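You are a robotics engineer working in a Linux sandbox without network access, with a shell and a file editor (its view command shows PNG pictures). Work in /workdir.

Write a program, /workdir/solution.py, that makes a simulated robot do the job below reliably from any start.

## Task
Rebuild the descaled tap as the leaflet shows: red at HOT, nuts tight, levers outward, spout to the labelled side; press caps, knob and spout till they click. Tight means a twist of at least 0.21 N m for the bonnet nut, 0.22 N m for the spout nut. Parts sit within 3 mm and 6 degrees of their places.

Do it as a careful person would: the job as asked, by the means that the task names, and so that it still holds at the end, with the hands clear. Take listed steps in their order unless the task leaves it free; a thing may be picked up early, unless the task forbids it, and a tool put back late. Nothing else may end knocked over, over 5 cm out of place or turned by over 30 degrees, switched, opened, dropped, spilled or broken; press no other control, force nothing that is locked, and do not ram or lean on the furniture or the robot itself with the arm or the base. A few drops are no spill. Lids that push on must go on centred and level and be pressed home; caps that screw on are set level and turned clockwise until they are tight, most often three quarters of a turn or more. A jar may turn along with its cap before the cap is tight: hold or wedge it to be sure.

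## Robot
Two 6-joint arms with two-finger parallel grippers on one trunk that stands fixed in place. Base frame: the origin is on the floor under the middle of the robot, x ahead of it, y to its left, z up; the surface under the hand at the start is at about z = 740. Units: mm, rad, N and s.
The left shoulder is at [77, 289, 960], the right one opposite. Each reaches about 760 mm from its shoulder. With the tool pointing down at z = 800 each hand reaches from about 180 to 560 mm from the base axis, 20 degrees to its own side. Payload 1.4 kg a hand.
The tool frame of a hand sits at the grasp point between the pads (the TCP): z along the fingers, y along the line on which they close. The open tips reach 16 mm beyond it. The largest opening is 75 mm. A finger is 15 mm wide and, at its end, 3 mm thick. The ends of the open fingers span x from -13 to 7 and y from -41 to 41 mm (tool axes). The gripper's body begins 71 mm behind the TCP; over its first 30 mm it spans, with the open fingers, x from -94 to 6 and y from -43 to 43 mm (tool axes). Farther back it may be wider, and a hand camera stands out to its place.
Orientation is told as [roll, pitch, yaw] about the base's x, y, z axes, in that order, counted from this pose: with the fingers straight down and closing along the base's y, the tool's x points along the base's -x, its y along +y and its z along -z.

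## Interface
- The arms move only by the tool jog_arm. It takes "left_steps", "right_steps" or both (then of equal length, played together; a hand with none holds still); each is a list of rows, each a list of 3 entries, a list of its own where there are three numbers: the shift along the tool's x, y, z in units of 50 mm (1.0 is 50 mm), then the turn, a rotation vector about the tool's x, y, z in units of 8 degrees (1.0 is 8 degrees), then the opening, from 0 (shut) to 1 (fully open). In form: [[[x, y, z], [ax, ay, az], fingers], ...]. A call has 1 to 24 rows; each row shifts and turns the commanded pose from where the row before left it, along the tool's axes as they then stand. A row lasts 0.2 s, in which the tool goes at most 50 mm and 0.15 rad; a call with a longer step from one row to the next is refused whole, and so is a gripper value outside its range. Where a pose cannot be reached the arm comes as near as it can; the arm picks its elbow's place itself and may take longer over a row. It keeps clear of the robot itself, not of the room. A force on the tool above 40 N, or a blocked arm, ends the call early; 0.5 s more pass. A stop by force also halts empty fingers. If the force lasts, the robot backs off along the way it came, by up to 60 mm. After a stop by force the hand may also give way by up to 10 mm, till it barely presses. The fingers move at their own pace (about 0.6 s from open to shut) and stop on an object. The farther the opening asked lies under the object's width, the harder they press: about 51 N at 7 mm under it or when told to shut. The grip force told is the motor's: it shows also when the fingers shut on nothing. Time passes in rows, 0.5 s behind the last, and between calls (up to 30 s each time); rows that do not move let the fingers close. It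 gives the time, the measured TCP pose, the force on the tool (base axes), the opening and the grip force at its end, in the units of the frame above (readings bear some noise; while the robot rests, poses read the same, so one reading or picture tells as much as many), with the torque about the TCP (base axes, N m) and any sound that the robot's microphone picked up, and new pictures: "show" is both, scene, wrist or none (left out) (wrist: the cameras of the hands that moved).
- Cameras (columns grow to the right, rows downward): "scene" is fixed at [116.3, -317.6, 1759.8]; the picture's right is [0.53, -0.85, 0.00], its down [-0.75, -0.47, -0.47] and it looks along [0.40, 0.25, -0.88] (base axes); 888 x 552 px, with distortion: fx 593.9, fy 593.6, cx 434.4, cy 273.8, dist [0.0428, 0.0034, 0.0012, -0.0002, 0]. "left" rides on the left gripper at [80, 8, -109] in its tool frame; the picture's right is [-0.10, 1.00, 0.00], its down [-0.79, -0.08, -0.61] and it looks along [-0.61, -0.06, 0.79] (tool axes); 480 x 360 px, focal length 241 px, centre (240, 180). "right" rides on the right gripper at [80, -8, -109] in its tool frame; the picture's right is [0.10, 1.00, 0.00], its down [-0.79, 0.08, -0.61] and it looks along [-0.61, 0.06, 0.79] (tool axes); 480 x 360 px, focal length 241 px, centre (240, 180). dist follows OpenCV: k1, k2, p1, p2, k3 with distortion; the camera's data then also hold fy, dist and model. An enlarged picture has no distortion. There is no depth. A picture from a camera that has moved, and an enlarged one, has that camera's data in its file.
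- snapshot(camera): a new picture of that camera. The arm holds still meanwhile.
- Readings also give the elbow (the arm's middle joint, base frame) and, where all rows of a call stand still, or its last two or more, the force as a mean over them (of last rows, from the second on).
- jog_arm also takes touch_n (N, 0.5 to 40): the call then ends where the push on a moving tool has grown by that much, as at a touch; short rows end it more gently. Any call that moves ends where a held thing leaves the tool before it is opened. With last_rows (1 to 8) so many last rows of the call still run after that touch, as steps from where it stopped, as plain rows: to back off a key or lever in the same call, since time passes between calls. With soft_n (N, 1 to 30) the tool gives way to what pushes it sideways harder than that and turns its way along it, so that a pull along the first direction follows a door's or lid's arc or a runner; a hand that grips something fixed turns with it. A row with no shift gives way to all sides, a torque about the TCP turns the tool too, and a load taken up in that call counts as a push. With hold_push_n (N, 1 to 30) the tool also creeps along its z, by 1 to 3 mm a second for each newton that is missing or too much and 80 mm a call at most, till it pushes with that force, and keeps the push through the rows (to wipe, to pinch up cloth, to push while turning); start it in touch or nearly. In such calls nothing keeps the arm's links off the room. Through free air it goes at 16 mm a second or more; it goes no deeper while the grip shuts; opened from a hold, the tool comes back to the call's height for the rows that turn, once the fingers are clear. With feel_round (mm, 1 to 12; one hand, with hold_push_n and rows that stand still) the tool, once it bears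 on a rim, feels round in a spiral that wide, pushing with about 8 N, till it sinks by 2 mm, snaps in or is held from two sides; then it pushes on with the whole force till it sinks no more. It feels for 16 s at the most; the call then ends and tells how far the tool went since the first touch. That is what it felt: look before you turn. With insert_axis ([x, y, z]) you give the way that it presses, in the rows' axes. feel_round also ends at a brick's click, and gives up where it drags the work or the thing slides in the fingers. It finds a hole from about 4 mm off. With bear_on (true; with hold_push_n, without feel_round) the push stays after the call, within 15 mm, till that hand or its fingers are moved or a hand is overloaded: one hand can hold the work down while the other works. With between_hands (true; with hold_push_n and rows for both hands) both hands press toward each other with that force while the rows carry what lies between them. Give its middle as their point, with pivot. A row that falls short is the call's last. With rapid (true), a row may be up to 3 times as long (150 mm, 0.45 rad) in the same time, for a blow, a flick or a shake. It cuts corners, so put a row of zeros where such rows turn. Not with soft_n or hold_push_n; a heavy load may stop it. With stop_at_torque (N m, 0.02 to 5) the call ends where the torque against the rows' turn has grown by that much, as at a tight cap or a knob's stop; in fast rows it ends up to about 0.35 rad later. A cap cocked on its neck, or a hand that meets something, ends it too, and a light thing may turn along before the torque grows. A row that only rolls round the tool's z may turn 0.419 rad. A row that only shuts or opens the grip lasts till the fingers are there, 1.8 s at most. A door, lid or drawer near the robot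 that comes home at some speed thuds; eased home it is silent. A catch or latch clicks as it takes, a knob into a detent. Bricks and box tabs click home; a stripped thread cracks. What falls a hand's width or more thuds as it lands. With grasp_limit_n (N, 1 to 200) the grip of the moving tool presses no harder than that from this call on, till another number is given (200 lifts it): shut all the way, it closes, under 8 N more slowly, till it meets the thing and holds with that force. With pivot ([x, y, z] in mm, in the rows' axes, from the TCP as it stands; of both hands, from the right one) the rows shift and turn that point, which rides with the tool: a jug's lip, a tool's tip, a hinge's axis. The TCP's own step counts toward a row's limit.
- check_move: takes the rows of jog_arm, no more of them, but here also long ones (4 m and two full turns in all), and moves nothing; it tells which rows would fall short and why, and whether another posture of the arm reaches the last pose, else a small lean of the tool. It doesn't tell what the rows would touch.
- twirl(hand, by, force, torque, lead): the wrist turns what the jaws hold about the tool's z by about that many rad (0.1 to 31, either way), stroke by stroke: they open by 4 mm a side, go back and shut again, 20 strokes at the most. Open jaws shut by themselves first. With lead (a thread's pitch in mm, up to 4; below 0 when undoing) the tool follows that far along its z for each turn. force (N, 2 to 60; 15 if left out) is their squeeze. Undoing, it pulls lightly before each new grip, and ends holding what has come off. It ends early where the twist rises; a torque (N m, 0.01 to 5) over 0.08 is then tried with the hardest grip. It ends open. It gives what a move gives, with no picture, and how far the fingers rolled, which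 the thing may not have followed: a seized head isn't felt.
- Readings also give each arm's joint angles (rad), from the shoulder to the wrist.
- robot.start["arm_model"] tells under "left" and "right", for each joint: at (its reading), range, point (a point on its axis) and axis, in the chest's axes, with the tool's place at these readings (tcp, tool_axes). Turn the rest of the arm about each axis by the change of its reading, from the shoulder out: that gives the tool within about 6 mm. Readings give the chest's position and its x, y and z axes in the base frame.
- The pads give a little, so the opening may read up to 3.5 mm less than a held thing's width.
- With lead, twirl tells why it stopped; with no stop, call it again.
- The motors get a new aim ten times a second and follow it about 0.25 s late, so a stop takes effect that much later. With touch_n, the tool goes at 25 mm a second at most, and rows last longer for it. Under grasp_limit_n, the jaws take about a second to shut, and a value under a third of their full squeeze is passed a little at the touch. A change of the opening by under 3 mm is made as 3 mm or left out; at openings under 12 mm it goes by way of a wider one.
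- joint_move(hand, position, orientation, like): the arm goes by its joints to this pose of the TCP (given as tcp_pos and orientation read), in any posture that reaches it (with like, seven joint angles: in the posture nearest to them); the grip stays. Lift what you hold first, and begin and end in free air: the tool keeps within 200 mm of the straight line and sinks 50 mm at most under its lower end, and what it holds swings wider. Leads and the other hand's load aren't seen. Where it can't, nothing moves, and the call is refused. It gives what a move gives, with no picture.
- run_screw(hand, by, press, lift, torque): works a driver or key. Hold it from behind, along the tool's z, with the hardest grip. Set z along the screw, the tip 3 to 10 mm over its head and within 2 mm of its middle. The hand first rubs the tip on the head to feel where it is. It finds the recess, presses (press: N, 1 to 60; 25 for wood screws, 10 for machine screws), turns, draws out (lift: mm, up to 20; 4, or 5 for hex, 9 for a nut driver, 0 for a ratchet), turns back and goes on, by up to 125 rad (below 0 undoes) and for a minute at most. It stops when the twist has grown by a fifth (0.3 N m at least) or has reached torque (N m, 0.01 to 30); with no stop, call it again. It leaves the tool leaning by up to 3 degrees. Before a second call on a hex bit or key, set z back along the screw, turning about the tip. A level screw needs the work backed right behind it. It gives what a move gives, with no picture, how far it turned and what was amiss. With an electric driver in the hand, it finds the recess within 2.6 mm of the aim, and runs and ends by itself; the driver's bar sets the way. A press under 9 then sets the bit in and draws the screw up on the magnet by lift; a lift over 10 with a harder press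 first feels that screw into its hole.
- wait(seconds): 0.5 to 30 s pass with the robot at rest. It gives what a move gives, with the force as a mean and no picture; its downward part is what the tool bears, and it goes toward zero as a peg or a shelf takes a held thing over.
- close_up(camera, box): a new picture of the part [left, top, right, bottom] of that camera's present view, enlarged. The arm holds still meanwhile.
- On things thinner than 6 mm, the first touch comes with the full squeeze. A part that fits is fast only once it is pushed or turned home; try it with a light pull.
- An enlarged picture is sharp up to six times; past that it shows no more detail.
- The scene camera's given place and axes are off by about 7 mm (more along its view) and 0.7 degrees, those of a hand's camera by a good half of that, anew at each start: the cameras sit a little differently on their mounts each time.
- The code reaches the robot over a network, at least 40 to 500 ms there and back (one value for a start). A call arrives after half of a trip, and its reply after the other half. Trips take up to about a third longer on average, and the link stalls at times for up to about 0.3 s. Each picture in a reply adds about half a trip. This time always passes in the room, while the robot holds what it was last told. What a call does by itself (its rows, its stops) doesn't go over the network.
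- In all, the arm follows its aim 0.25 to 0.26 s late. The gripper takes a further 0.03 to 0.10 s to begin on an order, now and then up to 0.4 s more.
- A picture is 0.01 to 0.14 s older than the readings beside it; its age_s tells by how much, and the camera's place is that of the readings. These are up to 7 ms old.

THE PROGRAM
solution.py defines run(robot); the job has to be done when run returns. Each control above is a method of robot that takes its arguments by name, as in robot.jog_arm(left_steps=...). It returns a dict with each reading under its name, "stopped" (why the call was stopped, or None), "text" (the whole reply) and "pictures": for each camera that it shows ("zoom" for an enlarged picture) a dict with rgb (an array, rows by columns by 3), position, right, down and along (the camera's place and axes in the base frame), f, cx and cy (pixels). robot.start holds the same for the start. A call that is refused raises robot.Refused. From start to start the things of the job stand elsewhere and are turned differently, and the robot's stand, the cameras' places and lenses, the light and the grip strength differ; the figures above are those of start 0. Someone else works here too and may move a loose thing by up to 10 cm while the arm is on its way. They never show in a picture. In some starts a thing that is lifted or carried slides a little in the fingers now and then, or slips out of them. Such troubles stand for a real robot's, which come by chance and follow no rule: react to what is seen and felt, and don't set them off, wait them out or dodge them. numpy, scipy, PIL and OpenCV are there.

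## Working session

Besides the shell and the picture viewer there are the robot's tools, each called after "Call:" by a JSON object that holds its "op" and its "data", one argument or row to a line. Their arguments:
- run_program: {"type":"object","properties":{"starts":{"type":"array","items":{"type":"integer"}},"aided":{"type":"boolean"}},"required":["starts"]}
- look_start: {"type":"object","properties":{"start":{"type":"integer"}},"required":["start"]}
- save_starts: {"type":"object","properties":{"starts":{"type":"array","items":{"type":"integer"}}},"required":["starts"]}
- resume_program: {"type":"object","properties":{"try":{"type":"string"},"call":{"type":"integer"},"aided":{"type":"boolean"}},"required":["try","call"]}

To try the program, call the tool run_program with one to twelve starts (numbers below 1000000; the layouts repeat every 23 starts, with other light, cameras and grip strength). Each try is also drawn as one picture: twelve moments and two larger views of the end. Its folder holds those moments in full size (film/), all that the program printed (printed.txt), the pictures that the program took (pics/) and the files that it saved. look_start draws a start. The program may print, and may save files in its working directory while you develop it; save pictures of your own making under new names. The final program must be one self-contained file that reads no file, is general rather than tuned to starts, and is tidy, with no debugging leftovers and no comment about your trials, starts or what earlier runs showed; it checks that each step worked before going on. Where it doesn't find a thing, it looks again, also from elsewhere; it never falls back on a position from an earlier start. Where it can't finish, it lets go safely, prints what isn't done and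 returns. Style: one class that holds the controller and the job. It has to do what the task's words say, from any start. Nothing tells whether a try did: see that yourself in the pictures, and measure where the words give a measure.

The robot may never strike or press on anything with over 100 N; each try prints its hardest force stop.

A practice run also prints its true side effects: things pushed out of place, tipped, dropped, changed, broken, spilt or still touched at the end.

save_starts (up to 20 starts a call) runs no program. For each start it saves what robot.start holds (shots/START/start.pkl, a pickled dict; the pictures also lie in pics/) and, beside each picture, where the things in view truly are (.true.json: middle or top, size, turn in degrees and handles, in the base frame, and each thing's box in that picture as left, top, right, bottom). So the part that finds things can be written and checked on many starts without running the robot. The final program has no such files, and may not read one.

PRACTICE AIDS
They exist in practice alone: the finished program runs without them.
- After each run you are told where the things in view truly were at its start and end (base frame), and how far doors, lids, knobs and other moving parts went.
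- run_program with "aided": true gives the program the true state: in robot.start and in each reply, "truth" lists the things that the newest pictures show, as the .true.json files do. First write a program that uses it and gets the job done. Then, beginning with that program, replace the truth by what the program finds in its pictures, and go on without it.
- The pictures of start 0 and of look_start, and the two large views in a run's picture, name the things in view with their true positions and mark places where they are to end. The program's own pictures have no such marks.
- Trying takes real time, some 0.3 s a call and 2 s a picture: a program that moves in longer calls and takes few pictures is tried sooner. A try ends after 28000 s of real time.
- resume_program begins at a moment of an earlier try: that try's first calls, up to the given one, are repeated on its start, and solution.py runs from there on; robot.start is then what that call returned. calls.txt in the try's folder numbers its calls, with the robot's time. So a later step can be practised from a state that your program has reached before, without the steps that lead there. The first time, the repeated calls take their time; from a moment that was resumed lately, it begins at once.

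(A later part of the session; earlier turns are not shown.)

```bash
cd /workdir && cat src/b_uparts.py src/b_vkinds.py src/c_const.py
```

```text
STUB, RISER, BOW, DROP, TUBE = 32.5, 86.3, 48, 22, 8.9


def spout_solids():
    """The riser is left without edges: its chrome mirrors streaks that look more like its outline than its outline does."""
    angles = np.linspace(0, np.pi, 11)
    bow = np.column_stack([BOW * (1 - np.cos(angles)), 0 * angles, STUB + RISER + BOW * np.sin(angles)])
    foot = lathe([(0, 0), (3.7, 0), (4.7, 1), (4.7, STUB), (12.5, STUB), (12.5, STUB + 5.8), (TUBE, STUB + 8.6),
                  (TUBE, STUB + 14), (0, STUB + 14)], rims=[1, 2, 4, 5, 6])
    riser = rod((STUB + 13) * UP, bow[0], TUBE)
    riser.edges = lambda eye: np.zeros((0, 6))
    outlet = lathe([(0, -DROP), (10.1, -DROP), (10.1, 12 - DROP), (TUBE, 12 - DROP), (TUBE, 0), (0, 0)], frame(bow[-1]),
                   rims=[1, 2])
    return [foot, riser, outlet] + [rod(a, b, TUBE) for a, b in zip(bow, bow[1:])]


SHAPES = {
    'ring': [lathe([(14.3, 0), (24, 0), (24.45, 0.45), (24.45, 6.9), (23.5, 8), (14.3, 8), (13.55, 7.1), (13.55, 0.8)],
                   rims=[2, 3, 4, 5, 6, 7])],
    'washer': [lathe([(3.5, 0), (7.8, 0), (8.25, 0.45), (8.25, 9.55), (7.8, 10), (4.3, 10), (3.5, 9.2)], rims=[2, 3, 6],
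                     bends=[4])],
    'seal': [lathe([(9.9, 0), (12, 0), (12.45, 0.45), (12.45, 9.55), (12, 10), (9.9, 10), (9.2, 9.3), (9.2, 0.7)],
                   rims=[2, 3, 6, 7], bends=[4])],
    'cartridge': [lathe([(0, 0), (6.5, 0), (7.5, 1), (7.5, 14), (11.45, 14), (11.45, 18), (7.5, 18), (7.5, 33), (6.5, 34),
                         (3.9, 34), (3.9, 53), (2.9, 54), (0, 54)], rims=[2, 4, 5, 6, 7, 9, 10, 11], bends=[8])],
    'bonnet nut': [lathe([(13.2, 0), (16, 0), (16, 14), (7.83, 14), (7.83, 10), (13.2, 10)], sides=6,
                         rims=[0, 1, 2, 3])],
    'spout nut': [lathe([(13.2, 0), (17.9, 0), (17.9, 28), (13.2, 40), (6.8, 40), (5.55, 38.5), (5.55, 30), (13.2, 22)],
                        rims=[0, 1, 3, 4, 5])],
    'bell': [lathe([(21, 0), (23.45, 0), (23.45, 25), (22.3, 30), (19, 36.5), (13.5, 42), (7.95, 42), (7.95, 39), (21, 27)],
                   rims=[0, 1, 5, 6], bends=[2, 3, 4])],
    'lever': [lathe([(4.2, 0), (12, 0), (12.5, 0.5), (12.5, 12.5), (12, 13), (5.1, 13), (4.2, 12.1)], rims=[2, 3, 5, 6]),
              lathe([(0, 12), (3.8, 12), (6.2, 56), (5.4, 62), (2.3, 65.3), (0, 65.3)],
                    frame([0, 0, 7], turn([0, np.pi / 2, 0])), rims=[4], bends=[2, 3])],
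    'cap': [lathe([(4.9, 0), (8.95, 0), (8.95, 7.2), (8.05, 10.25), (4.5, 11.6), (0, 12), (0, 7), (4.1, 7), (4.1, 0.8)],
                  rims=[0, 1, 2, 3, 8], bends=[4])],
    'rod': [lathe([(0, 0), (2, 0), (2.95, 1), (2.95, 89), (2, 90), (0, 90)], rims=[2, 3, 4])],
    'knob': [lathe([(3.7, 0), (8, 0), (8, 7.75), (8, 13.6), (6.95, 15.6), (5.25, 17.3), (0, 18), (0, 7), (3, 7), (3, 0.7)],
                   rims=[0, 1, 2], bends=[3, 4, 5])],
    'spout': spout_solids(),
}


def kind(hold, width, squeeze, gates, seat, sights, period=0, headings=(), tilts=range(8, 57, 6), entry=7.0, play=0.6):
    """How a kind of part is handled.  hold: how high up the fingertips take it; width and squeeze (N): the grip there.
    gates: the heights over the table at which its bottom meets something on its way down; entry: how far it is taken
    past each; play: how far off it may be there; seat: the height at which it ends.  sights: the (x, z, span) of what is
    looked at meanwhile.  Parts that are not round have a period, and the headings from which the hand can take them.
    Angles are in degrees."""
    return Record(hold=hold * UP, width=width, squeeze=squeeze, gates=gates, entry=entry, play=play, seat=seat,
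                  sights=sights, period=period * DEG, keyed=period == 360, headings=np.array(headings) * DEG,
                  tilts=np.array(tilts) * DEG, opening=width + SPARE)


KINDS = {
    'ring': kind(1.2, 48.9, 40, (80,), 50, [(0, -6, 98)]),
    'seal': kind(2, 24.9, 20, (80,), 66, [(0, -2, 70)], entry=1),
    'washer': kind(3.5, 16.5, 20, (80,), 56, [(0, -2, 70)], entry=1),
    'cartridge': kind(21, 15, 40, (80,), 66, [(0, 17, 85)], tilts=range(8, 69, 6)),
    'bonnet nut': kind(2, 32, 40, (120, 90), 74, [(0, -3, 70)], 60, range(30, 360, 60)),
    'spout nut': kind(10, 35.8, 40, (80,), 58, [(0, 12, 76)]),
    'bell': kind(8, 46.9, 40, (120, 88, 61), 58, [(0, 10, 94)]),
    'lever': kind(2, 25, 40, (120,), 100, [(20, 0, 90)], 360, [*range(-30, 31, 15), *range(135, 226, 15)]),
    'cap': kind(3.5, 17.9, 30, (120,), 113.5, [(0, -4, 70)]),
    'rod': kind(70, 5.9, 30, (68,), 50, [(0, 10, 70), (0, 62, 90)]),
    'knob': kind(4, 16, 45, (140,), 133, [(0, -22, 115)]),
    'spout': kind(STUB + 30, 2 * TUBE, 200, (98,), 98 - STUB, [(0, 22, 90), (BOW, 120, 170)], 360,
                  [*range(100, 131, 3), *range(230, 261, 3)], range(62, 75, 3), 10, 1.3),
}

# Rubber parts are held by closing the fingers only to these openings.
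SOFT = {'seal': 17.0, 'washer': 13.3}

# Parts that sit tight: the opening with which the fingertips push them home, and the height at which they bear on them.
PUSHED = {'seal': (19.5, 10), 'washer': (0, 10), 'cartridge': (0, 54), 'cap': (0, 12), 'knob': (0, 18)}
CLICKING = 'cap', 'knob', 'spout'

# What the parts weigh (N), where that is enough to bend the arm.
WEIGHTS = {'spout': 1.3}

# Parts that stay free to swing: the point by which they are set straight, its width, and how far off it may end.
HANDLES = {'lever': ((47, 0, 3), 11.5, 2.2), 'knob': ((0, 0, 4), 16, 2.0)}

# A lever hangs a little till its cap is on.
DROOP = motion(np.array([0, 0, 0, 0, 4 * DEG, 0]), 12.5 * AHEAD)

# The colours of parts against the table's, as logarithms of ratios; how high the parts in the rack stand.
TINTS = {('seal', None): (-0.4, 0.07, -0.44), ('washer', None): (-0.72, -0.88, -1.0), ('knob', None): (-0.1, -0.3, -0.8),
         ('bonnet nut', None): (-0.13, -0.22, -0.95), ('cap', 'red'): (0.5, -0.6, -0.8), ('cap', 'blue'): (-0.5, -0.3, 0.1)}
RACKED = {'cartridge': 24, 'rod': 0, 'spout': 38 - STUB}

# How a part may come to rest after a fall: by how many degrees it is tipped, and how high its bottom's middle is then.
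FALLEN = {'seal': {90: 12.45}, 'washer': {90: 8.25}, 'cartridge': {102: 15}, 'rod': {90: 2.95},
          'bonnet nut': {90: 16, 180: 14}, 'spout nut': {90: 17.9, 180: 40}, 'bell': {90: 23.45, 108: 30.5, 180: 42},
          'cap': {90: 8.95, 180: 12}, 'knob': {90: 8, 180: 18}}

# The leaflet's steps: each part, its colour, and its post (1 on the HOT side, -1 on the COLD side, 0 in the middle).
STEPS = [('ring', None, 1), ('ring', None, 0), ('ring', None, -1),
         ('seal', None, 0), ('washer', None, 1), ('washer', None, -1),
         ('cartridge', 'red', 1), ('cartridge', 'blue', -1),
         ('bonnet nut', None, 1), ('bonnet nut', None, -1), ('spout nut', None, 0),
         ('bell', None, 1), ('bell', None, -1), ('lever', None, -1), ('lever', None, 1),
         ('cap', 'red', 1), ('cap', 'blue', -1), ('rod', None, 0), ('knob', None, 0), ('spout', None, 0)]

# The joints: how far each trails its aim (moving up, moving down), and how it answers a short kick.
LAG = np.array([[6, 30, 12, 22, 18, 15], [-6, -37, -25, -22, -18, -15]]) / 1000
KICK = np.array([15, 45, 0, 30, 26, 19]) / 1000
PULSE_YIELD = np.array([0.45, 0.6, 1, 0.44, 0.33, 0.37])
LONGEST_PULSE = np.array([5, 8, 1, 14, 14, 20]) / 1000
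SCATTER = np.array([1.5, 2.0, 0, 0.8, 0.6, 0.6]) / 1000
SHOULDER, ELBOW = 1, 2
STIFFNESS = np.array([80, 80, 80, 10, 10, 10]) * 1000.0
STRAIGHTEST_ELBOW = 0.5

# How far an arm's joint zeros, base and camera may be off, and what a calibrated arm still misses.
CALIBRATION_SPREAD = np.r_[[0.03] * 6, 14, 14, 2.5, 0.004, 0.004, 0.015, 0.3, 0.3, 0.3, [0.005] * 3]
MODEL_ERROR = np.array([0.8, 0.8, 0.8, 0.004, 0.004, 0.004])

TABLE = 740.0
OVERHEAD = 235.0
HOVER = 4.0
TRAVEL_GAP = 20.0
STROKE = 60 * DEG
TIGHT = 0.4
ASKEW = 7 * DEG
RELAY_COST = 12.0
ATTEMPTS = 7
PUSHES = np.array([2, 5, 8, 11, 15, 19, 23, 27, 31, 34])


class Setback(Exception):
    """A step did not work as planned."""


class TapBuilder:
    def __init__(self, robot):
        self.robot, self.clicked = robot, False
        self.scene_camera = self.camera_pose(robot.start['pictures']['scene'])
        self.arms = self.left, self.right = self.make_arm('left'), self.make_arm('right')
        self.tap, self.rack, self.hot_side = None, None, 0
        self.parts = [Record(name=name, colour=colour, kind=KINDS[name], solids=SHAPES[name], state='lost', pose=None,
                             seat=None, grip=None, width=0.0, route=None, tried=[], on_post=False, jammed=False, sag=0.0)
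                      for name, colour, _ in STEPS]

    @staticmethod
    def camera_pose(picture):
        axes = np.array([picture['right'], picture['down'], picture['along']]).T
        return frame(picture['position'], Rotation.from_matrix(axes).as_matrix())
```

```bash
cd /workdir && cat src/m_motion.py
```

```text
    # ------------------------------------------------------------------------------------------------------ kinematics

    def make_arm(self, name):
        start = self.robot.start
        model = start['arm_model'][name]
        chest = frame(start['chest position'], np.array(start['chest axes']).T)
        tool = Rotation.from_matrix(np.array(model['tool_axes']).T).as_matrix()
        arm = Record(name=name, side=1 if name == 'left' else -1, at=np.array(model['at'])[JOINTS],
                     limits=np.array(model['range'])[JOINTS], points=apply(chest, np.array(model['point'])[JOINTS]),
                     axes=unit(np.array(model['axis'])[JOINTS] @ chest[:3, :3].T), home=chest @ frame(model['tcp'], tool),
                     base=np.eye(4), zero=np.zeros(6), lag=LAG.copy(), kick=np.zeros((2, 6)),
                     opening=75.0, sightings=[], fit=np.zeros(18), held=None, in_step=False, post=None,
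                     fingers_seen=False)
        arm.q, arm.aim = arm.at.copy(), arm.at.copy()
        self.read(arm, start)
        arm.mount = inverse(arm.reading) @ self.camera_pose(start['pictures'][name])
        arm.given_mount = arm.mount.copy()
        return arm

    @staticmethod
    def forward(arm, q):
        """The tool's pose and Jacobian at the joint angles q."""
        rotation, shift, points, axes = np.eye(3), np.zeros(3), [], []
        for point, axis, angle in zip(arm.points, arm.axes, q - arm.at):
            points.append(rotation @ point + shift)
            axes.append(rotation @ axis)
            rotation = rotation @ turn(axis * angle)
            shift = points[-1] - rotation @ point
        pose, axes = frame(shift, rotation) @ arm.home, np.array(axes)
        return pose, np.vstack([np.cross(axes, pose[:3, 3] - points).T, axes.T])

    def solve(self, arm, pose, q=None):
        """The joint readings at which the tool truly stands at pose, or None if that is out of reach."""
        goal, weight = inverse(arm.base) @ pose, np.array([1, 1, 1, 200, 200, 200])
        if q is None:
            q = np.array([bearing(goal[:3, 3] - arm.points[0]), 0.8, 1.2, 0.9, 1.57, 0.0])
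        q = q + arm.zero
        low, high = arm.limits[:, 0] + 0.06, arm.limits[:, 1] - 0.06
        low[2] = STRAIGHTEST_ELBOW
        for _ in range(25):
            now, jacobian = self.forward(arm, q)
            error = difference(now, goal) * weight
            if norm(error) < 0.02:
                return q - arm.zero
            step = np.linalg.lstsq(jacobian * weight[:, None], error, rcond=None)[0]
            q = np.clip(q + step / max(1, 2.5 * np.abs(step).max()), low, high)
        return None

    def tool(self, arm, q=None):
        """Where the tool truly is, now or at the joint readings q."""
        return arm.base @ self.forward(arm, arm.zero + (arm.q if q is None else q))[0]

    def jacobian(self, arm, point, q=None):
        """How a point that rides with the tool moves, and how the tool turns, with each joint."""
        pose, jacobian = self.forward(arm, arm.zero + (arm.q if q is None else q))
        jacobian = np.kron(np.eye(2), arm.base[:3, :3]) @ jacobian
        jacobian[:3] += np.cross(jacobian[3:].T, point - (arm.base @ pose)[:3, 3]).T
        return jacobian

    # ---------------------------------------------------------------------------------------------------------- motion

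    def read(self, arm, reply):
        rotation = Rotation.from_euler('xyz', reply[arm.name + '_orientation']).as_matrix() @ FINGERS_DOWN
        arm.reading = frame(reply[arm.name + '_tcp_pos'], rotation)
        arm.width, arm.grip = reply[arm.name + '_width'], reply[arm.name + '_grasp_force']
        arm.force, arm.torque = (np.array(reply[arm.name + key]) for key in ('_contact_force', '_wrist_torque'))
        q = np.array(reply[arm.name + '_joint angles'])[JOINTS]
        pose, jacobian = self.forward(arm, q)
        weight = np.array([3, 3, 3, 1000, 1000, 1000])
        arm.q = q + np.linalg.lstsq(np.vstack([jacobian * weight[:, None], 1400 * np.eye(6)]),
                                    np.r_[difference(pose, arm.reading) * weight, np.zeros(6)], rcond=None)[0]

    def call(self, control, **arguments):
        try:
            reply = getattr(self.robot, control)(**arguments)
        except self.robot.Refused as refusal:
            raise Setback(f'the robot refused: {refusal}') from refusal
        if 'left_tcp_pos' in reply:
            for arm in self.arms:
                self.read(arm, reply)
        self.clicked |= bool(re.search('heard:.*(snap|click)', reply.get('text', '')))
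        return reply

    def synchronise(self, arm):
        """Gives the arm an absolute command, so that the aim of its motors is known again.  Where the robot will not
        take one, the aim is taken to be where the arm is."""
        pose = self.forward(arm, arm.q)[0]
        orientation = Rotation.from_matrix(pose[:3, :3] @ FINGERS_DOWN).as_euler('xyz')
        arm.aim = arm.q.copy()
        with suppress(Setback):
            self.call('joint_move', hand=arm.name, position=pose[:3, 3].tolist(), orientation=orientation.tolist())
            arm.in_step = True

    def send(self, arm, aims, **options):
        """Plays joint aims as rows.  Returns why the robot stopped, or None."""
        if not arm.in_step:
            self.synchronise(arm)
        rows, row_aims, aim, pose = [], [], arm.aim, self.forward(arm, arm.aim)[0]
        for goal in aims:
            step = difference(pose, self.forward(arm, goal)[0])
            pieces = int(max(norm(step[:3]) / 48, norm(step[3:]) / 0.14)) + 1
            for piece in range(1, pieces + 1):
                row_aims.append(aim + (goal - aim) * piece / pieces)
                after = self.forward(arm, row_aims[-1])[0]
                step = difference(np.eye(4), inverse(pose) @ after)
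                rows.append([(step[:3] / 50).tolist(), (step[3:] / (8 * DEG)).tolist(), min(arm.opening / 75, 1.0)])
                pose = after
            aim = goal
        calls = -(-len(rows) // 24)
        for batch in np.array_split(np.arange(len(rows)), calls):
            reply = self.call('jog_arm', **{arm.name + '_steps': [rows[i] for i in batch]}, **options)
            arm.aim = row_aims[batch[-1]]
            if reply['stopped'] or 'out of reach' in reply['text']:
                arm.aim, arm.in_step = arm.q.copy(), False
                return reply['stopped'] or 'it fell short'
        return None

    @staticmethod
    def led(arm, q, travel=0.0):
        """The aim that brings the joints to q against their load, and their friction when they move the way of travel."""
        middle, half = arm.lag.mean(0) + (arm.held.sag if arm.held else 0), (arm.lag[0] - arm.lag[1]) / 2
        return q + middle + half * np.clip(travel / 0.001, -1, 1)

    def follow(self, arm, path, **options):
        """Moves along a path of joint readings, slowing down toward its end so as not to overshoot.  Learns from the end
        how far each joint trails its aim."""
        lengths = np.abs(np.diff([arm.q, *path], axis=0)).max(1)
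        pieces = (lengths / (0.018 + 0.45 * (lengths.sum() - lengths.cumsum()))).astype(int) + 1
        path = np.vstack([np.linspace(a, b, count + 1)[1:] for a, b, count in zip([arm.q, *path], path, pieces)])
        travel = np.diff(np.vstack([arm.q, path]), axis=0)
        aims = [self.led(arm, q, way) for q, way in zip(path, travel)]
        before = arm.q
        stopped = self.send(arm, aims + aims[-1:], **options)
        OUT.setdefault('ends', []).append((self.robot.n, arm.name, arm.held and arm.held.name, arm.q, path[-1], travel[-1], arm.aim, difference(self.tool(arm, path[-1]), self.tool(arm))))  # DEV
        if not stopped:
            for j in np.flatnonzero((np.abs(travel[-1]) > 0.001) & ((arm.q - before) * np.sign(travel[-1]) > 0.03)):
                way = int(travel[-1, j] < 0)
                arm.lag[way, j] += 0.5 * np.clip((arm.aim - self.led(arm, arm.q, travel[-1]))[j], -0.015, 0.015)
        return stopped

    def line(self, arm, start, end, stride, q):
        """Joint readings along a straight line between two poses of the tool."""
        step = difference(start, end)
        count = int(max(norm(step[:3]), 250 * norm(step[3:])) / stride) + 1
        path = []
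        for i in range(1, count + 1):
            found = self.solve(arm, motion(step * i / count, start[:3, 3]) @ start, path[-1] if path else q)
            if found is not None:
                path.append(found)
            elif i == count:
                raise Setback('a pose is out of reach')
        return path

    def lines(self, arm, poses, stride):
        path = [arm.q]
        for start, end in zip([self.tool(arm), *poses], poses):
            path += self.line(arm, start, end, stride, path[-1])
        return path[1:]

    def move(self, arm, pose, stride=20, **options):
        return self.follow(arm, self.lines(arm, [pose], stride), **options)

    def loaded(self, arm, q, force, point):
        """The aim at which the tool, held up at q, pushes straight down at a point with that force."""
        bend = self.jacobian(arm, point, q)[:3].T @ (-force * UP) / STIFFNESS
        return self.led(arm, q, bend) + bend

    def ease(self, arm):
        """Takes the load off an arm, a little at a time, without moving it."""
        aim = self.led(arm, arm.q)
        self.send(arm, np.linspace(arm.aim, aim, int(np.abs(aim - arm.aim).max() / 0.04) + 2)[1:])

    def set_fingers(self, arm, opening, **options):
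        arm.opening = opening
        self.send(arm, [arm.aim] * 3, **options)

    def pulse(self, arm, step):
        """Moves the joints by a few mrad each with one short kick, as they would stick and jump under a steady aim."""
        step = step / max(1.0, (np.abs(step) / LONGEST_PULSE).max())
        sign, size, way = np.sign(step), np.abs(step), ((step < 0).astype(int), np.arange(6))
        before, rest = arm.q, self.led(arm, arm.q)
        kick = sign * (KICK + arm.kick[way] + size / PULSE_YIELD)
        self.expect(self.send(arm, [rest, rest, rest + kick, rest + step, rest + step]))
        gone = sign * (arm.q - before)
        OUT.setdefault('pulses', []).append((arm.name, before, step, kick, arm.q - before))  # DEV
        change = np.where(gone < 0.0005, np.maximum(size, 0.0012), 0.5 * (size - gone)) / PULSE_YIELD
        arm.kick[way] = np.clip(arm.kick[way] + np.abs(sign) * np.clip(change, -0.008, 0.005), -0.6 * KICK, 0.6 * KICK)
        crept = (arm.q - before) * (sign == 0)
        arm.lag -= np.clip(crept, -0.004, 0.004) * (np.abs(crept) > 0.003)

    def settle(self, arm, pose, point, tolerance, tries, slack=3 * DEG):
        """Brings a point of the tool to within tolerance of where it is with the tool at pose."""
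        scale = np.r_[tolerance, 3 * DEG, 3 * DEG, slack]
        for _ in range(tries):
            now = self.tool(arm) @ frame(point)
            error = difference(now, pose @ frame(point)) / scale
            step = self.best_step(self.jacobian(arm, now[:3, 3]) / scale[:, None], error)
            if np.abs(error).max() < 1 or not step.any():
                return
            self.pulse(arm, step)

    @staticmethod
    def best_step(jacobian, error):
        """The joint step that is likely to leave the least error, given that every joint that moves also scatters.
        The elbow is left out: it jumps too far."""
        best, least = np.zeros(6), np.inf
        reach = np.linalg.norm(jacobian, axis=0)
        for choice in range(1, 64):
            used = np.array([choice >> j & 1 for j in range(6)], bool)
            step = np.zeros(6)
            step[used] = np.linalg.lstsq(np.vstack([jacobian[:, used], np.diag(0.2 * reach[used])]),
                                         np.r_[error, np.zeros(used.sum())], rcond=None)[0]
            cost = norm(error - jacobian @ step) ** 2 + norm(reach * np.hypot(0.25 * step, SCATTER * used)) ** 2
            if cost < least and not used[ELBOW] and np.abs(step[used]).min() > 0.0006:
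                best, least = step, cost
        return best

    def dip(self, arm, depth):
        """Lowers the tool with the shoulder alone, so that the other joints keep still, and gently, so that it stops on
        whatever it meets.  Returns how far it sank."""
        before, rest = self.tool(arm), self.led(arm, arm.q)
        goal = arm.q[SHOULDER] + depth / -self.jacobian(arm, before[:3, 3])[2, SHOULDER]
        lead, aim = 0.9 * LAG[0, SHOULDER], rest.copy()
        while lead < 1.7 * LAG[0, SHOULDER] and goal - arm.q[SHOULDER] > 0.002:
            start, aim = aim, rest.copy()
            aim[SHOULDER] = goal + lead + (arm.held.sag[SHOULDER] if arm.held else 0)
            self.expect(self.send(arm, [*np.linspace(start, aim, int(norm(aim - start) / 0.008) + 2)[1:], aim]))
            print('      dip lead %.0f left %.1f' % (lead * 1000, (goal - arm.q[SHOULDER]) * 1000), arm.force)  # DEV
            lead += np.clip(goal - arm.q[SHOULDER], 0.004, 0.012)
        return before[2, 3] - self.tool(arm)[2, 3]


    def bear_down(self, arm, point, done, limit, listening=False):
        """Pushes down at a point, harder and harder, till done() holds or the robot stops.  The shoulder alone moves;
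        the other joints only take up their share of the load.  A click between two calls would go unheard, so while it is
        listening for one, each push rises and falls within a call."""
        rest, bend = self.led(arm, arm.q), -self.jacobian(arm, point)[2] / STIFFNESS
        for force in PUSHES[PUSHES <= limit]:
            rest[SHOULDER] = arm.q[SHOULDER] + LAG[0, SHOULDER]
            aim = rest + force * bend
            aims = [*np.linspace(arm.aim, aim, 5)[1:], aim]
            if listening:
                aims += [aim] * 5 + list(np.linspace(aim, rest + 0.5 * force * bend, 4)[1:])
            stopped = self.send(arm, aims)
            print('    bear', force, arm.force)  # DEV
            if stopped or done():
                return
```

```bash
cd /workdir && cat src/n_see.py src/p_plan.py
```

```text
    # ---------------------------------------------------------------------------------------------------------- seeing

    @staticmethod
    def make_view(picture, pose):
        rgb = picture['rgb']
        if 'dist' in picture:
            given, plain = (np.array([[picture['f'], 0, picture['cx'] - 0.5], [0, fy, picture['cy'] - 0.5], [0, 0, 1]])
                            for fy in (picture.get('fy', picture['f']), picture['f']))
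            rgb = cv2.undistort(rgb, given, np.array(picture['dist'], float), None, plain)
        image = cv2.GaussianBlur(rgb.astype('f'), (0, 0), 0.8)
        image = (130 * ((image + 8) / (np.median(image) + 8)) ** 0.7).astype('f')
        noise = float(np.percentile(np.linalg.norm(cv2.Sobel(image, cv2.CV_32F, 1, 0) / 8, axis=2), 45))
        return Record(rgb=rgb, image=image, noise=noise, pose=pose, f=picture['f'], maps={}, grain=1.0,
                      centre=np.array([picture['cx'], picture['cy']]) - 0.5)

    def camera(self, arm):
        return self.scene_camera if arm is None else self.tool(arm) @ arm.mount

    def look(self, arm=None, at=None, span=0.0):
        """A picture from a hand's camera, or the scene's: all of it, or span mm round a point."""
        name = arm.name if arm else 'scene'
        if at is None:
            return self.make_view(self.call('snapshot', camera=name)['pictures'][name], self.camera(arm))
        lens = self.robot.start['pictures'][name]
        size = np.array(lens['rgb'].shape[1::-1])
        whole = Record(pose=self.camera(arm), f=lens['f'], centre=np.array([lens['cx'], lens['cy']]))
        half = size * np.clip(span * pixels_per_mm(whole, at) / size[1], 1 / 6, 1) / 2
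        middle = np.clip(project(whole, at), half, size - half)
        box = np.round(np.r_[middle - half, middle + half]).astype(int).tolist()
        view = self.make_view(self.call('close_up', camera=name, box=box)['pictures']['zoom'], whole.pose)
        view.grain = np.sqrt(view.f / lens['f'])
        return view

    def grippers(self):
        return [Record(pose=self.tool(arm), solids=fingers(arm.width)) for arm in self.arms]

    def landmarks(self):
        """The tap with all that is fast on it so far, and the things that may hide it."""
        fast = [part for part in self.parts if part.state == 'fitted' and part.name not in ('rod', 'knob', 'spout')]
        others = [body for body in self.bodies()[1:] + [arm.held for arm in self.arms if arm.held]
                  if not any(body is part for part in fast)]
        return [self.tap] + fast, others + self.grippers()

    def locate_camera(self, view, rough):
        """Corrects a view's pose by the tap in its picture.  Returns the information gained, or None."""
        pivot, before, (fixed, others) = apply(view.pose, [0, 0, 150]), view.pose, self.landmarks()
        edges = outline(view, fixed, others)
        if len(edges) < 60:
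            return None
        spread, starts, best = np.array([3, 3, 3, 0.015, 0.015, 0.015]) * (6 if rough else 2), [], (0.5, before, None)
        steps = both_ways(1, 12 * DEG if rough else 3 * DEG, 0.6 * DEG).ravel()
        turns = np.stack(np.meshgrid(steps, steps, steps[len(steps) // 4:-len(steps) // 4:3]), -1).reshape(-1, 3)
        motions = np.tile(np.eye(4), (len(turns), 1, 1))
        motions[:, :3, :3] = Rotation.from_rotvec(turns @ before[:3, :3].T).as_matrix()
        for depth in (0, -15, 15, -30, 30) if rough else (0,):
            motions[:, :3, 3] = before[:3, 3] - motions[:, :3, :3] @ (before[:3, 3] + depth * before[:3, 2])
            starts.append(motions[rate(view, edges[::3], motions, 2.5).argmax()].copy())
        for moved in starts:
            view.pose = before
            view.pose = inverse(align([(view, edges)], pivot, spread, (8, 6, 4), moved)[0]) @ before
            moved, information, share = align([(view, outline(view, fixed, others))], pivot, spread, (3, 2, 1.5))
            if share > best[0]:
                best = share, inverse(moved) @ view.pose, information
        view.pose = best[1]
        print('    tap seen %.2f' % best[0], difference(before @ frame([0, 0, 150]), view.pose @ frame([0, 0, 150]))[:3])  # DEV
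        return best[2]

    @staticmethod
    def locate_fingers(arm, views):
        """Corrects the mount of a hand's camera by where its fingertips show.  Returns whether they did."""
        sights = [(Record(**{**vars(view), 'pose': arm.given_mount}), fingertips(arm.width)) for view in views]
        motions = shifts(*(both_ways(axis, 10, 1.0) for axis in np.eye(3)))
        moved = motions[sum(rate(view, edges, motions, 1.5) for view, edges in sights).argmax()]
        moved, _, share = align(sights, np.array([0, 0, 10.0]), [4, 4, 4, 0.003, 0.003, 0.003], (3, 2, 1.5), moved)
        if share > 0.55:
            arm.given_mount = inverse(moved) @ arm.given_mount
            arm.mount = arm.given_mount.copy()
        return share > 0.55

    def calibrate(self, arm, view, information):
        """Adds a sighting of the tap, and refits the arm's base, joint zeros and camera to all of them."""
        root = np.linalg.cholesky(np.linalg.inv(np.linalg.inv(information) + np.diag(np.square(MODEL_ERROR)))).T
        arm.sightings = arm.sightings[:8] + arm.sightings[8:][-15:] + [(arm.q, view.pose, root)]
        ahead = frame([0, 0, 150])

        def adopt(x):
            arm.zero, arm.base = x[:6], motion(x[6:12], arm.points[0])
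            arm.mount = motion(x[12:], np.zeros(3)) @ arm.given_mount

        def misfit(scaled):
            adopt(scaled * CALIBRATION_SPREAD)
            return np.concatenate([scaled] + [root @ difference(self.tool(arm, q) @ arm.mount @ ahead, seen @ ahead)
                                              for q, seen, root in arm.sightings])

        arm.fit = least_squares(misfit, arm.fit, loss='soft_l1', f_scale=2.0, max_nfev=8).x
        adopt(arm.fit * CALIBRATION_SPREAD)


    # -------------------------------------------------------------------------------------------------------- planning

    def bodies(self, without=None):
        """All that stands on the table."""
        fixtures = [body for body in (self.tap, self.rack) if body]
        return fixtures + [part for part in self.parts if part is not without and part.state not in ('lost', 'held')]

    def obstacles(self, without=None):
        return np.vstack([np.zeros(3)] + [skin(body) for body in self.bodies(without)])

    def gap(self, pose, obstacles, narrow, wide):
        """How near the hand at a pose comes to the obstacles or, with its camera or its body, to the table."""
        near = obstacles[np.abs(obstacles[:, :2] - pose[:2, 3]).max(1) < 230]
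        return min(gripper_gap(apply(inverse(pose), near), narrow, wide),
                   apply(pose, CAMERA_BODY)[2] - CAMERA_RADIUS - TABLE, apply(pose, HEEL)[:, 2].min() - TABLE)

    def raised(self, arm, pose, height):
        """The pose at a greater height; drawn toward the shoulder or leaning more, if the reach calls for that."""
        pose = shifted(pose, max(height - pose[2, 3], 0) * UP)
        inward = unit((arm.points[0] - pose[:3, 3]) * [1, 1, 0])
        for amount in range(30):
            for pull, lean in (8, 0), (0, 2 * DEG), (8, 2 * DEG):
                eased = motion(amount * np.r_[pull * inward, lean * np.cross(UP, inward)], pose[:3, 3]) @ pose
                if self.solve(arm, eased) is not None:
                    return eased
        raise Setback('a pose is out of reach')

    def travel(self, arm, goal):
        """Goes up, across and down to a pose, just high enough to clear everything."""
        start, obstacles, arm.post = self.tool(arm), self.obstacles(), None
        tree = cKDTree(obstacles)
        load = skin(Record(pose=arm.held.grip, solids=arm.held.solids))[::3] if arm.held else FINGERTIP[None]

        def clear(q):
            pose = self.tool(arm, q)
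            points = apply(pose, load)
            return min(self.gap(pose, obstacles, 0, max(arm.width, arm.opening)), points[:, 2].min() - TABLE,
                       tree.query(points, distance_upper_bound=50)[0].min()) > TRAVEL_GAP

        for height in np.arange(min(start[2, 3], goal[2, 3]), max(start[2, 3], goal[2, 3]) + 330, 20):
            first, last = self.raised(arm, start, height), self.raised(arm, goal, max(height, goal[2, 3] + 30 * bool(arm.held)))
            rise = self.line(arm, start, first, 18, arm.q)
            over = self.solve(arm, last)
            across = np.linspace(rise[-1], over, int(np.abs(over - rise[-1]).max() / 0.06) + 2)
            if all(clear(q) for q in across):
                break
        self.expect(self.follow(arm, [*rise, *across, *self.line(arm, last, goal, 18, over)]))

    @staticmethod
    def expect(stopped):
        if stopped:
            raise Setback(f'the arm stopped: {stopped}')

    def park(self, arm):
        """Takes an arm out of the scene camera's view."""
        if arm.post != 'parked':
            self.travel(arm, frame([230, arm.side * 500, TABLE + 250], leaning(0, arm.side * 0.8)))
            arm.post = 'parked'

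    def stand_by(self, arm):
        """Takes an arm to where it leaves room for the other one and watches the tap from the side."""
        if arm.post != 'watching':
            self.set_fingers(arm, 75)
            self.travel(arm, shifted(frame(self.tap.pose[:3, 3], leaning(30 * DEG, -arm.side * 55 * DEG)),
                                     [-165, arm.side * 235, 215]))
            arm.post = 'watching'

    def make_room(self, arm, point):
        """Gets the other arm out of the way of one that is to work at a point."""
        other = self.other(arm)
        if (point[1] - self.tap.pose[1, 3]) * other.side > 0:
            self.park(other)
        elif other.post != 'parked':
            self.stand_by(other)

    @staticmethod
    def grip_pose(part, pose, tilt, yaw):
        """The tool's pose when it holds a part that stands at pose."""
        short = 6 * max(0.0, 1 - tilt / (45 * DEG)) * np.array([np.cos(yaw), np.sin(yaw), 0])
        return frame(apply(pose, part.kind.hold) - short, leaning(tilt, yaw)) @ frame(-FINGERTIP)

    def grips(self, part, pose, seated=False, strains=None):
        """The ways to hold a part at a pose, by the name of the grip: for each the cost, the arm and the tool's pose.
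        A part can be carried from one pose to another with a grip of the same name."""
        point, obstacles = apply(pose, part.kind.hold), self.obstacles(part)
        aside = np.linalg.norm(obstacles[:, :2] - point[:2], axis=1)
        obstacles = obstacles[(aside > 27) | ((aside > 14) & (obstacles[:, 2] > point[2]))]
        screwed = seated and 'nut' in part.name
        bow = skin(Record(pose=pose, solids=part.solids[2:])) if part.name == 'spout' else np.zeros((1, 3))
        lifts = (0, 25, part.kind.gates[0] - part.kind.seat + 25 if seated else 50)
        found, strains = {}, {} if strains is None else strains
        for arm in [self.right] if screwed else self.arms:
            heading = bearing(point - arm.points[0])
            if norm((point - arm.points[0])[:2]) > 720:
                continue
            if part.kind.period and not screwed:
                yaws = bearing(pose[:3, 0]) + part.kind.headings
            else:
                yaws = heading + np.arange(-75, 76, 15) * DEG
            for tilt in part.kind.tilts:
                for index, yaw in enumerate(yaws):
                    swing = wrap(yaw - heading - screwed * STROKE / 2)
                    grip, place = self.grip_pose(part, pose, tilt, yaw), (arm.name, tilt, round(swing, 3))
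                    if place not in strains:
                        poses = [shifted(grip, lift * UP) for lift in lifts] + [spin(-STROKE, point) @ grip] * screwed
                        strains[place] = np.inf if abs(swing) > 2 else self.strain(arm, poses, obstacles, part.kind, bow)
                        if strains[place] < np.inf and not seated and part.name not in RACKED:
                            strains[place] += self.blindness(arm, grip, obstacles)
                    cost = strains[place] + swing ** 2 + (tilt / (30 * DEG) - 0.5) ** 2
                    name = arm.name, round(tilt / DEG), index if part.kind.keyed else 0
                    if cost < found.get(name, (np.inf,))[0]:
                        found[name] = cost, arm, grip
        return found

    @staticmethod
    def jaws(part, pose, grip):
        """What the fingers find of a part at a pose: its width, their opening for it, and the point between them."""
        length = part.solids[0].high[2]
        if abs(grip[:3, 1] @ pose[:3, 2]) > 0.7:
            return Record(width=length, opening=length + SPARE, hold=length / 2 * UP)
        return part.kind

    def turning_grips(self, part, pose):
        """The ways to hold a fallen part, at a pose, so that it can be carried or given a quarter turn.  Near the table
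        the hand leans by 12 degrees less than a full quarter turn calls for; the part then drops into place.  Held by its
        ends, it can only be carried."""
        body, tipped, obstacles = Record(pose=pose, solids=part.solids), tipping(pose), self.obstacles(part)
        floor, heading = skin(body)[:, 2].min() + min(1.5, part.kind.width / 10), bearing(pose[:3, 2])
        if tipped % 180:
            ways = [(heading, tipped, 0), (heading + np.pi, -tipped, 0)]
            ways += [(heading + side * np.pi / 2, 0, side) for side in (1, -1) if part.name not in (*SOFT, 'rod')]
        else:
            ways = [(bearing(pose[:3, 0]) + yaw * DEG, tipped, 0) for yaw in range(30, 390, 60 if part.kind.period else 20)]
        found = {}
        for arm, (yaw, pitch, ends), tilt in product(self.arms, ways, (-34, -10, 8, 26, 56)):
            rotation = leaning(min(tilt, 44) * DEG, yaw)
            jaws = self.jaws(part, pose, rotation)
            point = apply(pose, jaws.hold if ends else jaws.hold + 7 * UP)
            swing = wrap(yaw - bearing(point - arm.points[0]))
            if abs(swing) > 2 or norm((point - arm.points[0])[:2]) > 720:
                continue
            grip = frame(point, rotation) @ frame(-PAD)
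            rise = floor - apply(grip, TIP_CORNERS)[:, 2].min()
            grip = shifted(grip, (rise if ends else max(rise, 0)) * UP)
            cost = self.strain(arm, [grip, shifted(grip, 40 * UP)], obstacles, jaws) + swing ** 2 / 2 + 4 * abs(ends)
            name = arm.name, (tilt + pitch) % 360, ends
            if cost < found.get(name, (np.inf,))[0]:
                found[name] = cost + self.blindness(arm, grip, obstacles), arm, grip
        return found

    @staticmethod
    def blindness(arm, grip, obstacles):
        """What it costs that obstacles hide the fingertips' goal from the hand's camera on the way down to a grip."""
        offsets = obstacles - apply(grip, FINGERTIP)
        offsets = offsets[(np.abs(offsets).max(1) < 150) & (offsets[:, 2] > 0)]
        rays = unit((grip @ arm.mount)[:3, 3] - apply(grip, FINGERTIP) + np.outer([0, 40], UP))
        return 5 * sum((np.linalg.norm(np.cross(offsets, ray), axis=1) < 6).any() for ray in rays)

    def strain(self, arm, poses, obstacles, kind, carried=np.zeros((1, 3))):
        """How awkward it is for an arm to work at these poses.  Carried obstacles count at the first one only."""
        q, elbow, room = None, np.inf, np.inf
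        for pose in poses:
            q = self.solve(arm, pose, q)
            if q is None:
                return np.inf
            elbow, room = min(elbow, q[2]), min(room, (np.minimum(q - arm.limits[:, 0], arm.limits[:, 1] - q)).min())
        gap = min(self.gap(poses[0], carried, kind.width, kind.opening),
                  *(self.gap(pose, obstacles, kind.width, kind.opening) for pose in poses))
        if gap < 1 or elbow < STRAIGHTEST_ELBOW + 0.08 or room < 0.15:
            return np.inf
        return (max(0.0, 12 - gap) / 4) ** 2 + (max(0.0, 0.95 - elbow) / 0.25) ** 2 + (max(0.0, 0.4 - room) / 0.2) ** 2

    @staticmethod
    def best_carry(taking, onward):
        """The cheapest of the grips at a pose with which there is a way onward: its cost and its name."""
        return min(((taking[name][0] + onward[name][0], name) for name in taking if name in onward), default=(np.inf, None))

    def free_spots(self, part):
        """Places where a part can be put down, the roomiest first: in front of the tap and, for a fallen one, also farther
        to the sides."""
        obstacles, chosen = self.obstacles(part), []
        tree = cKDTree(obstacles[obstacles[:, 2] < TABLE + 200, :2])
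        for count, right, left in [(3, -90, 181), (6, -330, 361)][:1 + bool(tipping(part.pose))]:
            spots = np.array([[x, y, 0] for x in range(-150, -99, 15) for y in range(right, left, 15)]) + self.tap.pose[:3, 3]
            for spot in spots[np.argsort(0.05 * np.abs(spots[:, 1]) - np.minimum(tree.query(spots[:, :2])[0], 75))]:
                if len(chosen) < count and all(norm(spot - other) > 40 for other in chosen):
                    chosen.append(spot)
        return chosen, tree

    def stops(self, part):
        """The poses in which a part can be left on the table on its way, each with the grips that it allows."""
        (spots, tree), fallen, stops = self.free_spots(part), tipping(part.pose), []
        for spot in spots:
            poses = [resting(spot, yaw) for yaw in np.arange(0, part.kind.period or 0.1, 15 * DEG) if part.name not in RACKED]
            if fallen:
                poses += [resting(spot, yaw * DEG, *min(FALLEN[part.name].items())) @ frame(-part.kind.hold / 2)
                          for yaw in range(0, 360, 30)]
            strains = {}
            for pose in poses:
                if tree.query(skin(Record(pose=pose, solids=part.solids))[:, :2])[0].min() > 15:
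                    stops.append((pose, {**({} if tipping(pose) else self.grips(part, pose, strains=strains)),
                                         **(self.turning_grips(part, pose) if fallen else {})}))
        return stops

    def plan(self, part):
        """How to take a part to its seat or, if one grip cannot do that, to the first stop on its way there.  Returns the
        tool's pose for taking it, and its route: the arm, the tool's pose at the end, and the stop or None.  Grips that
        have been tried count as worse."""
        taking = self.turning_grips(part, part.pose) if tipping(part.pose) else self.grips(part, part.pose)
        taking = {name: (cost + 3 * part.tried.count(name), arm, grip) for name, (cost, arm, grip) in taking.items()}
        onward = {name: (*grip, None) for name, grip in self.grips(part, part.seat, True).items()
                  if part.name in RACKED or name[1] < 56 or not tipping(part.pose)}
        if self.best_carry(taking, onward)[0] > RELAY_COST:
            for stop, grips in self.stops(part) * 3:
                rest = self.best_carry(grips, onward)[0] + RELAY_COST
                for name, (cost, arm, grip) in grips.items():
                    if cost + rest < onward.get(name, (np.inf,))[0]:
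                        onward[name] = cost + rest, arm, grip, stop
        name = self.best_carry(taking, onward)[1]
        if name is None:
            return None, None
        part.tried.append(name)
        return taking[name][2], onward[name][1:]
```

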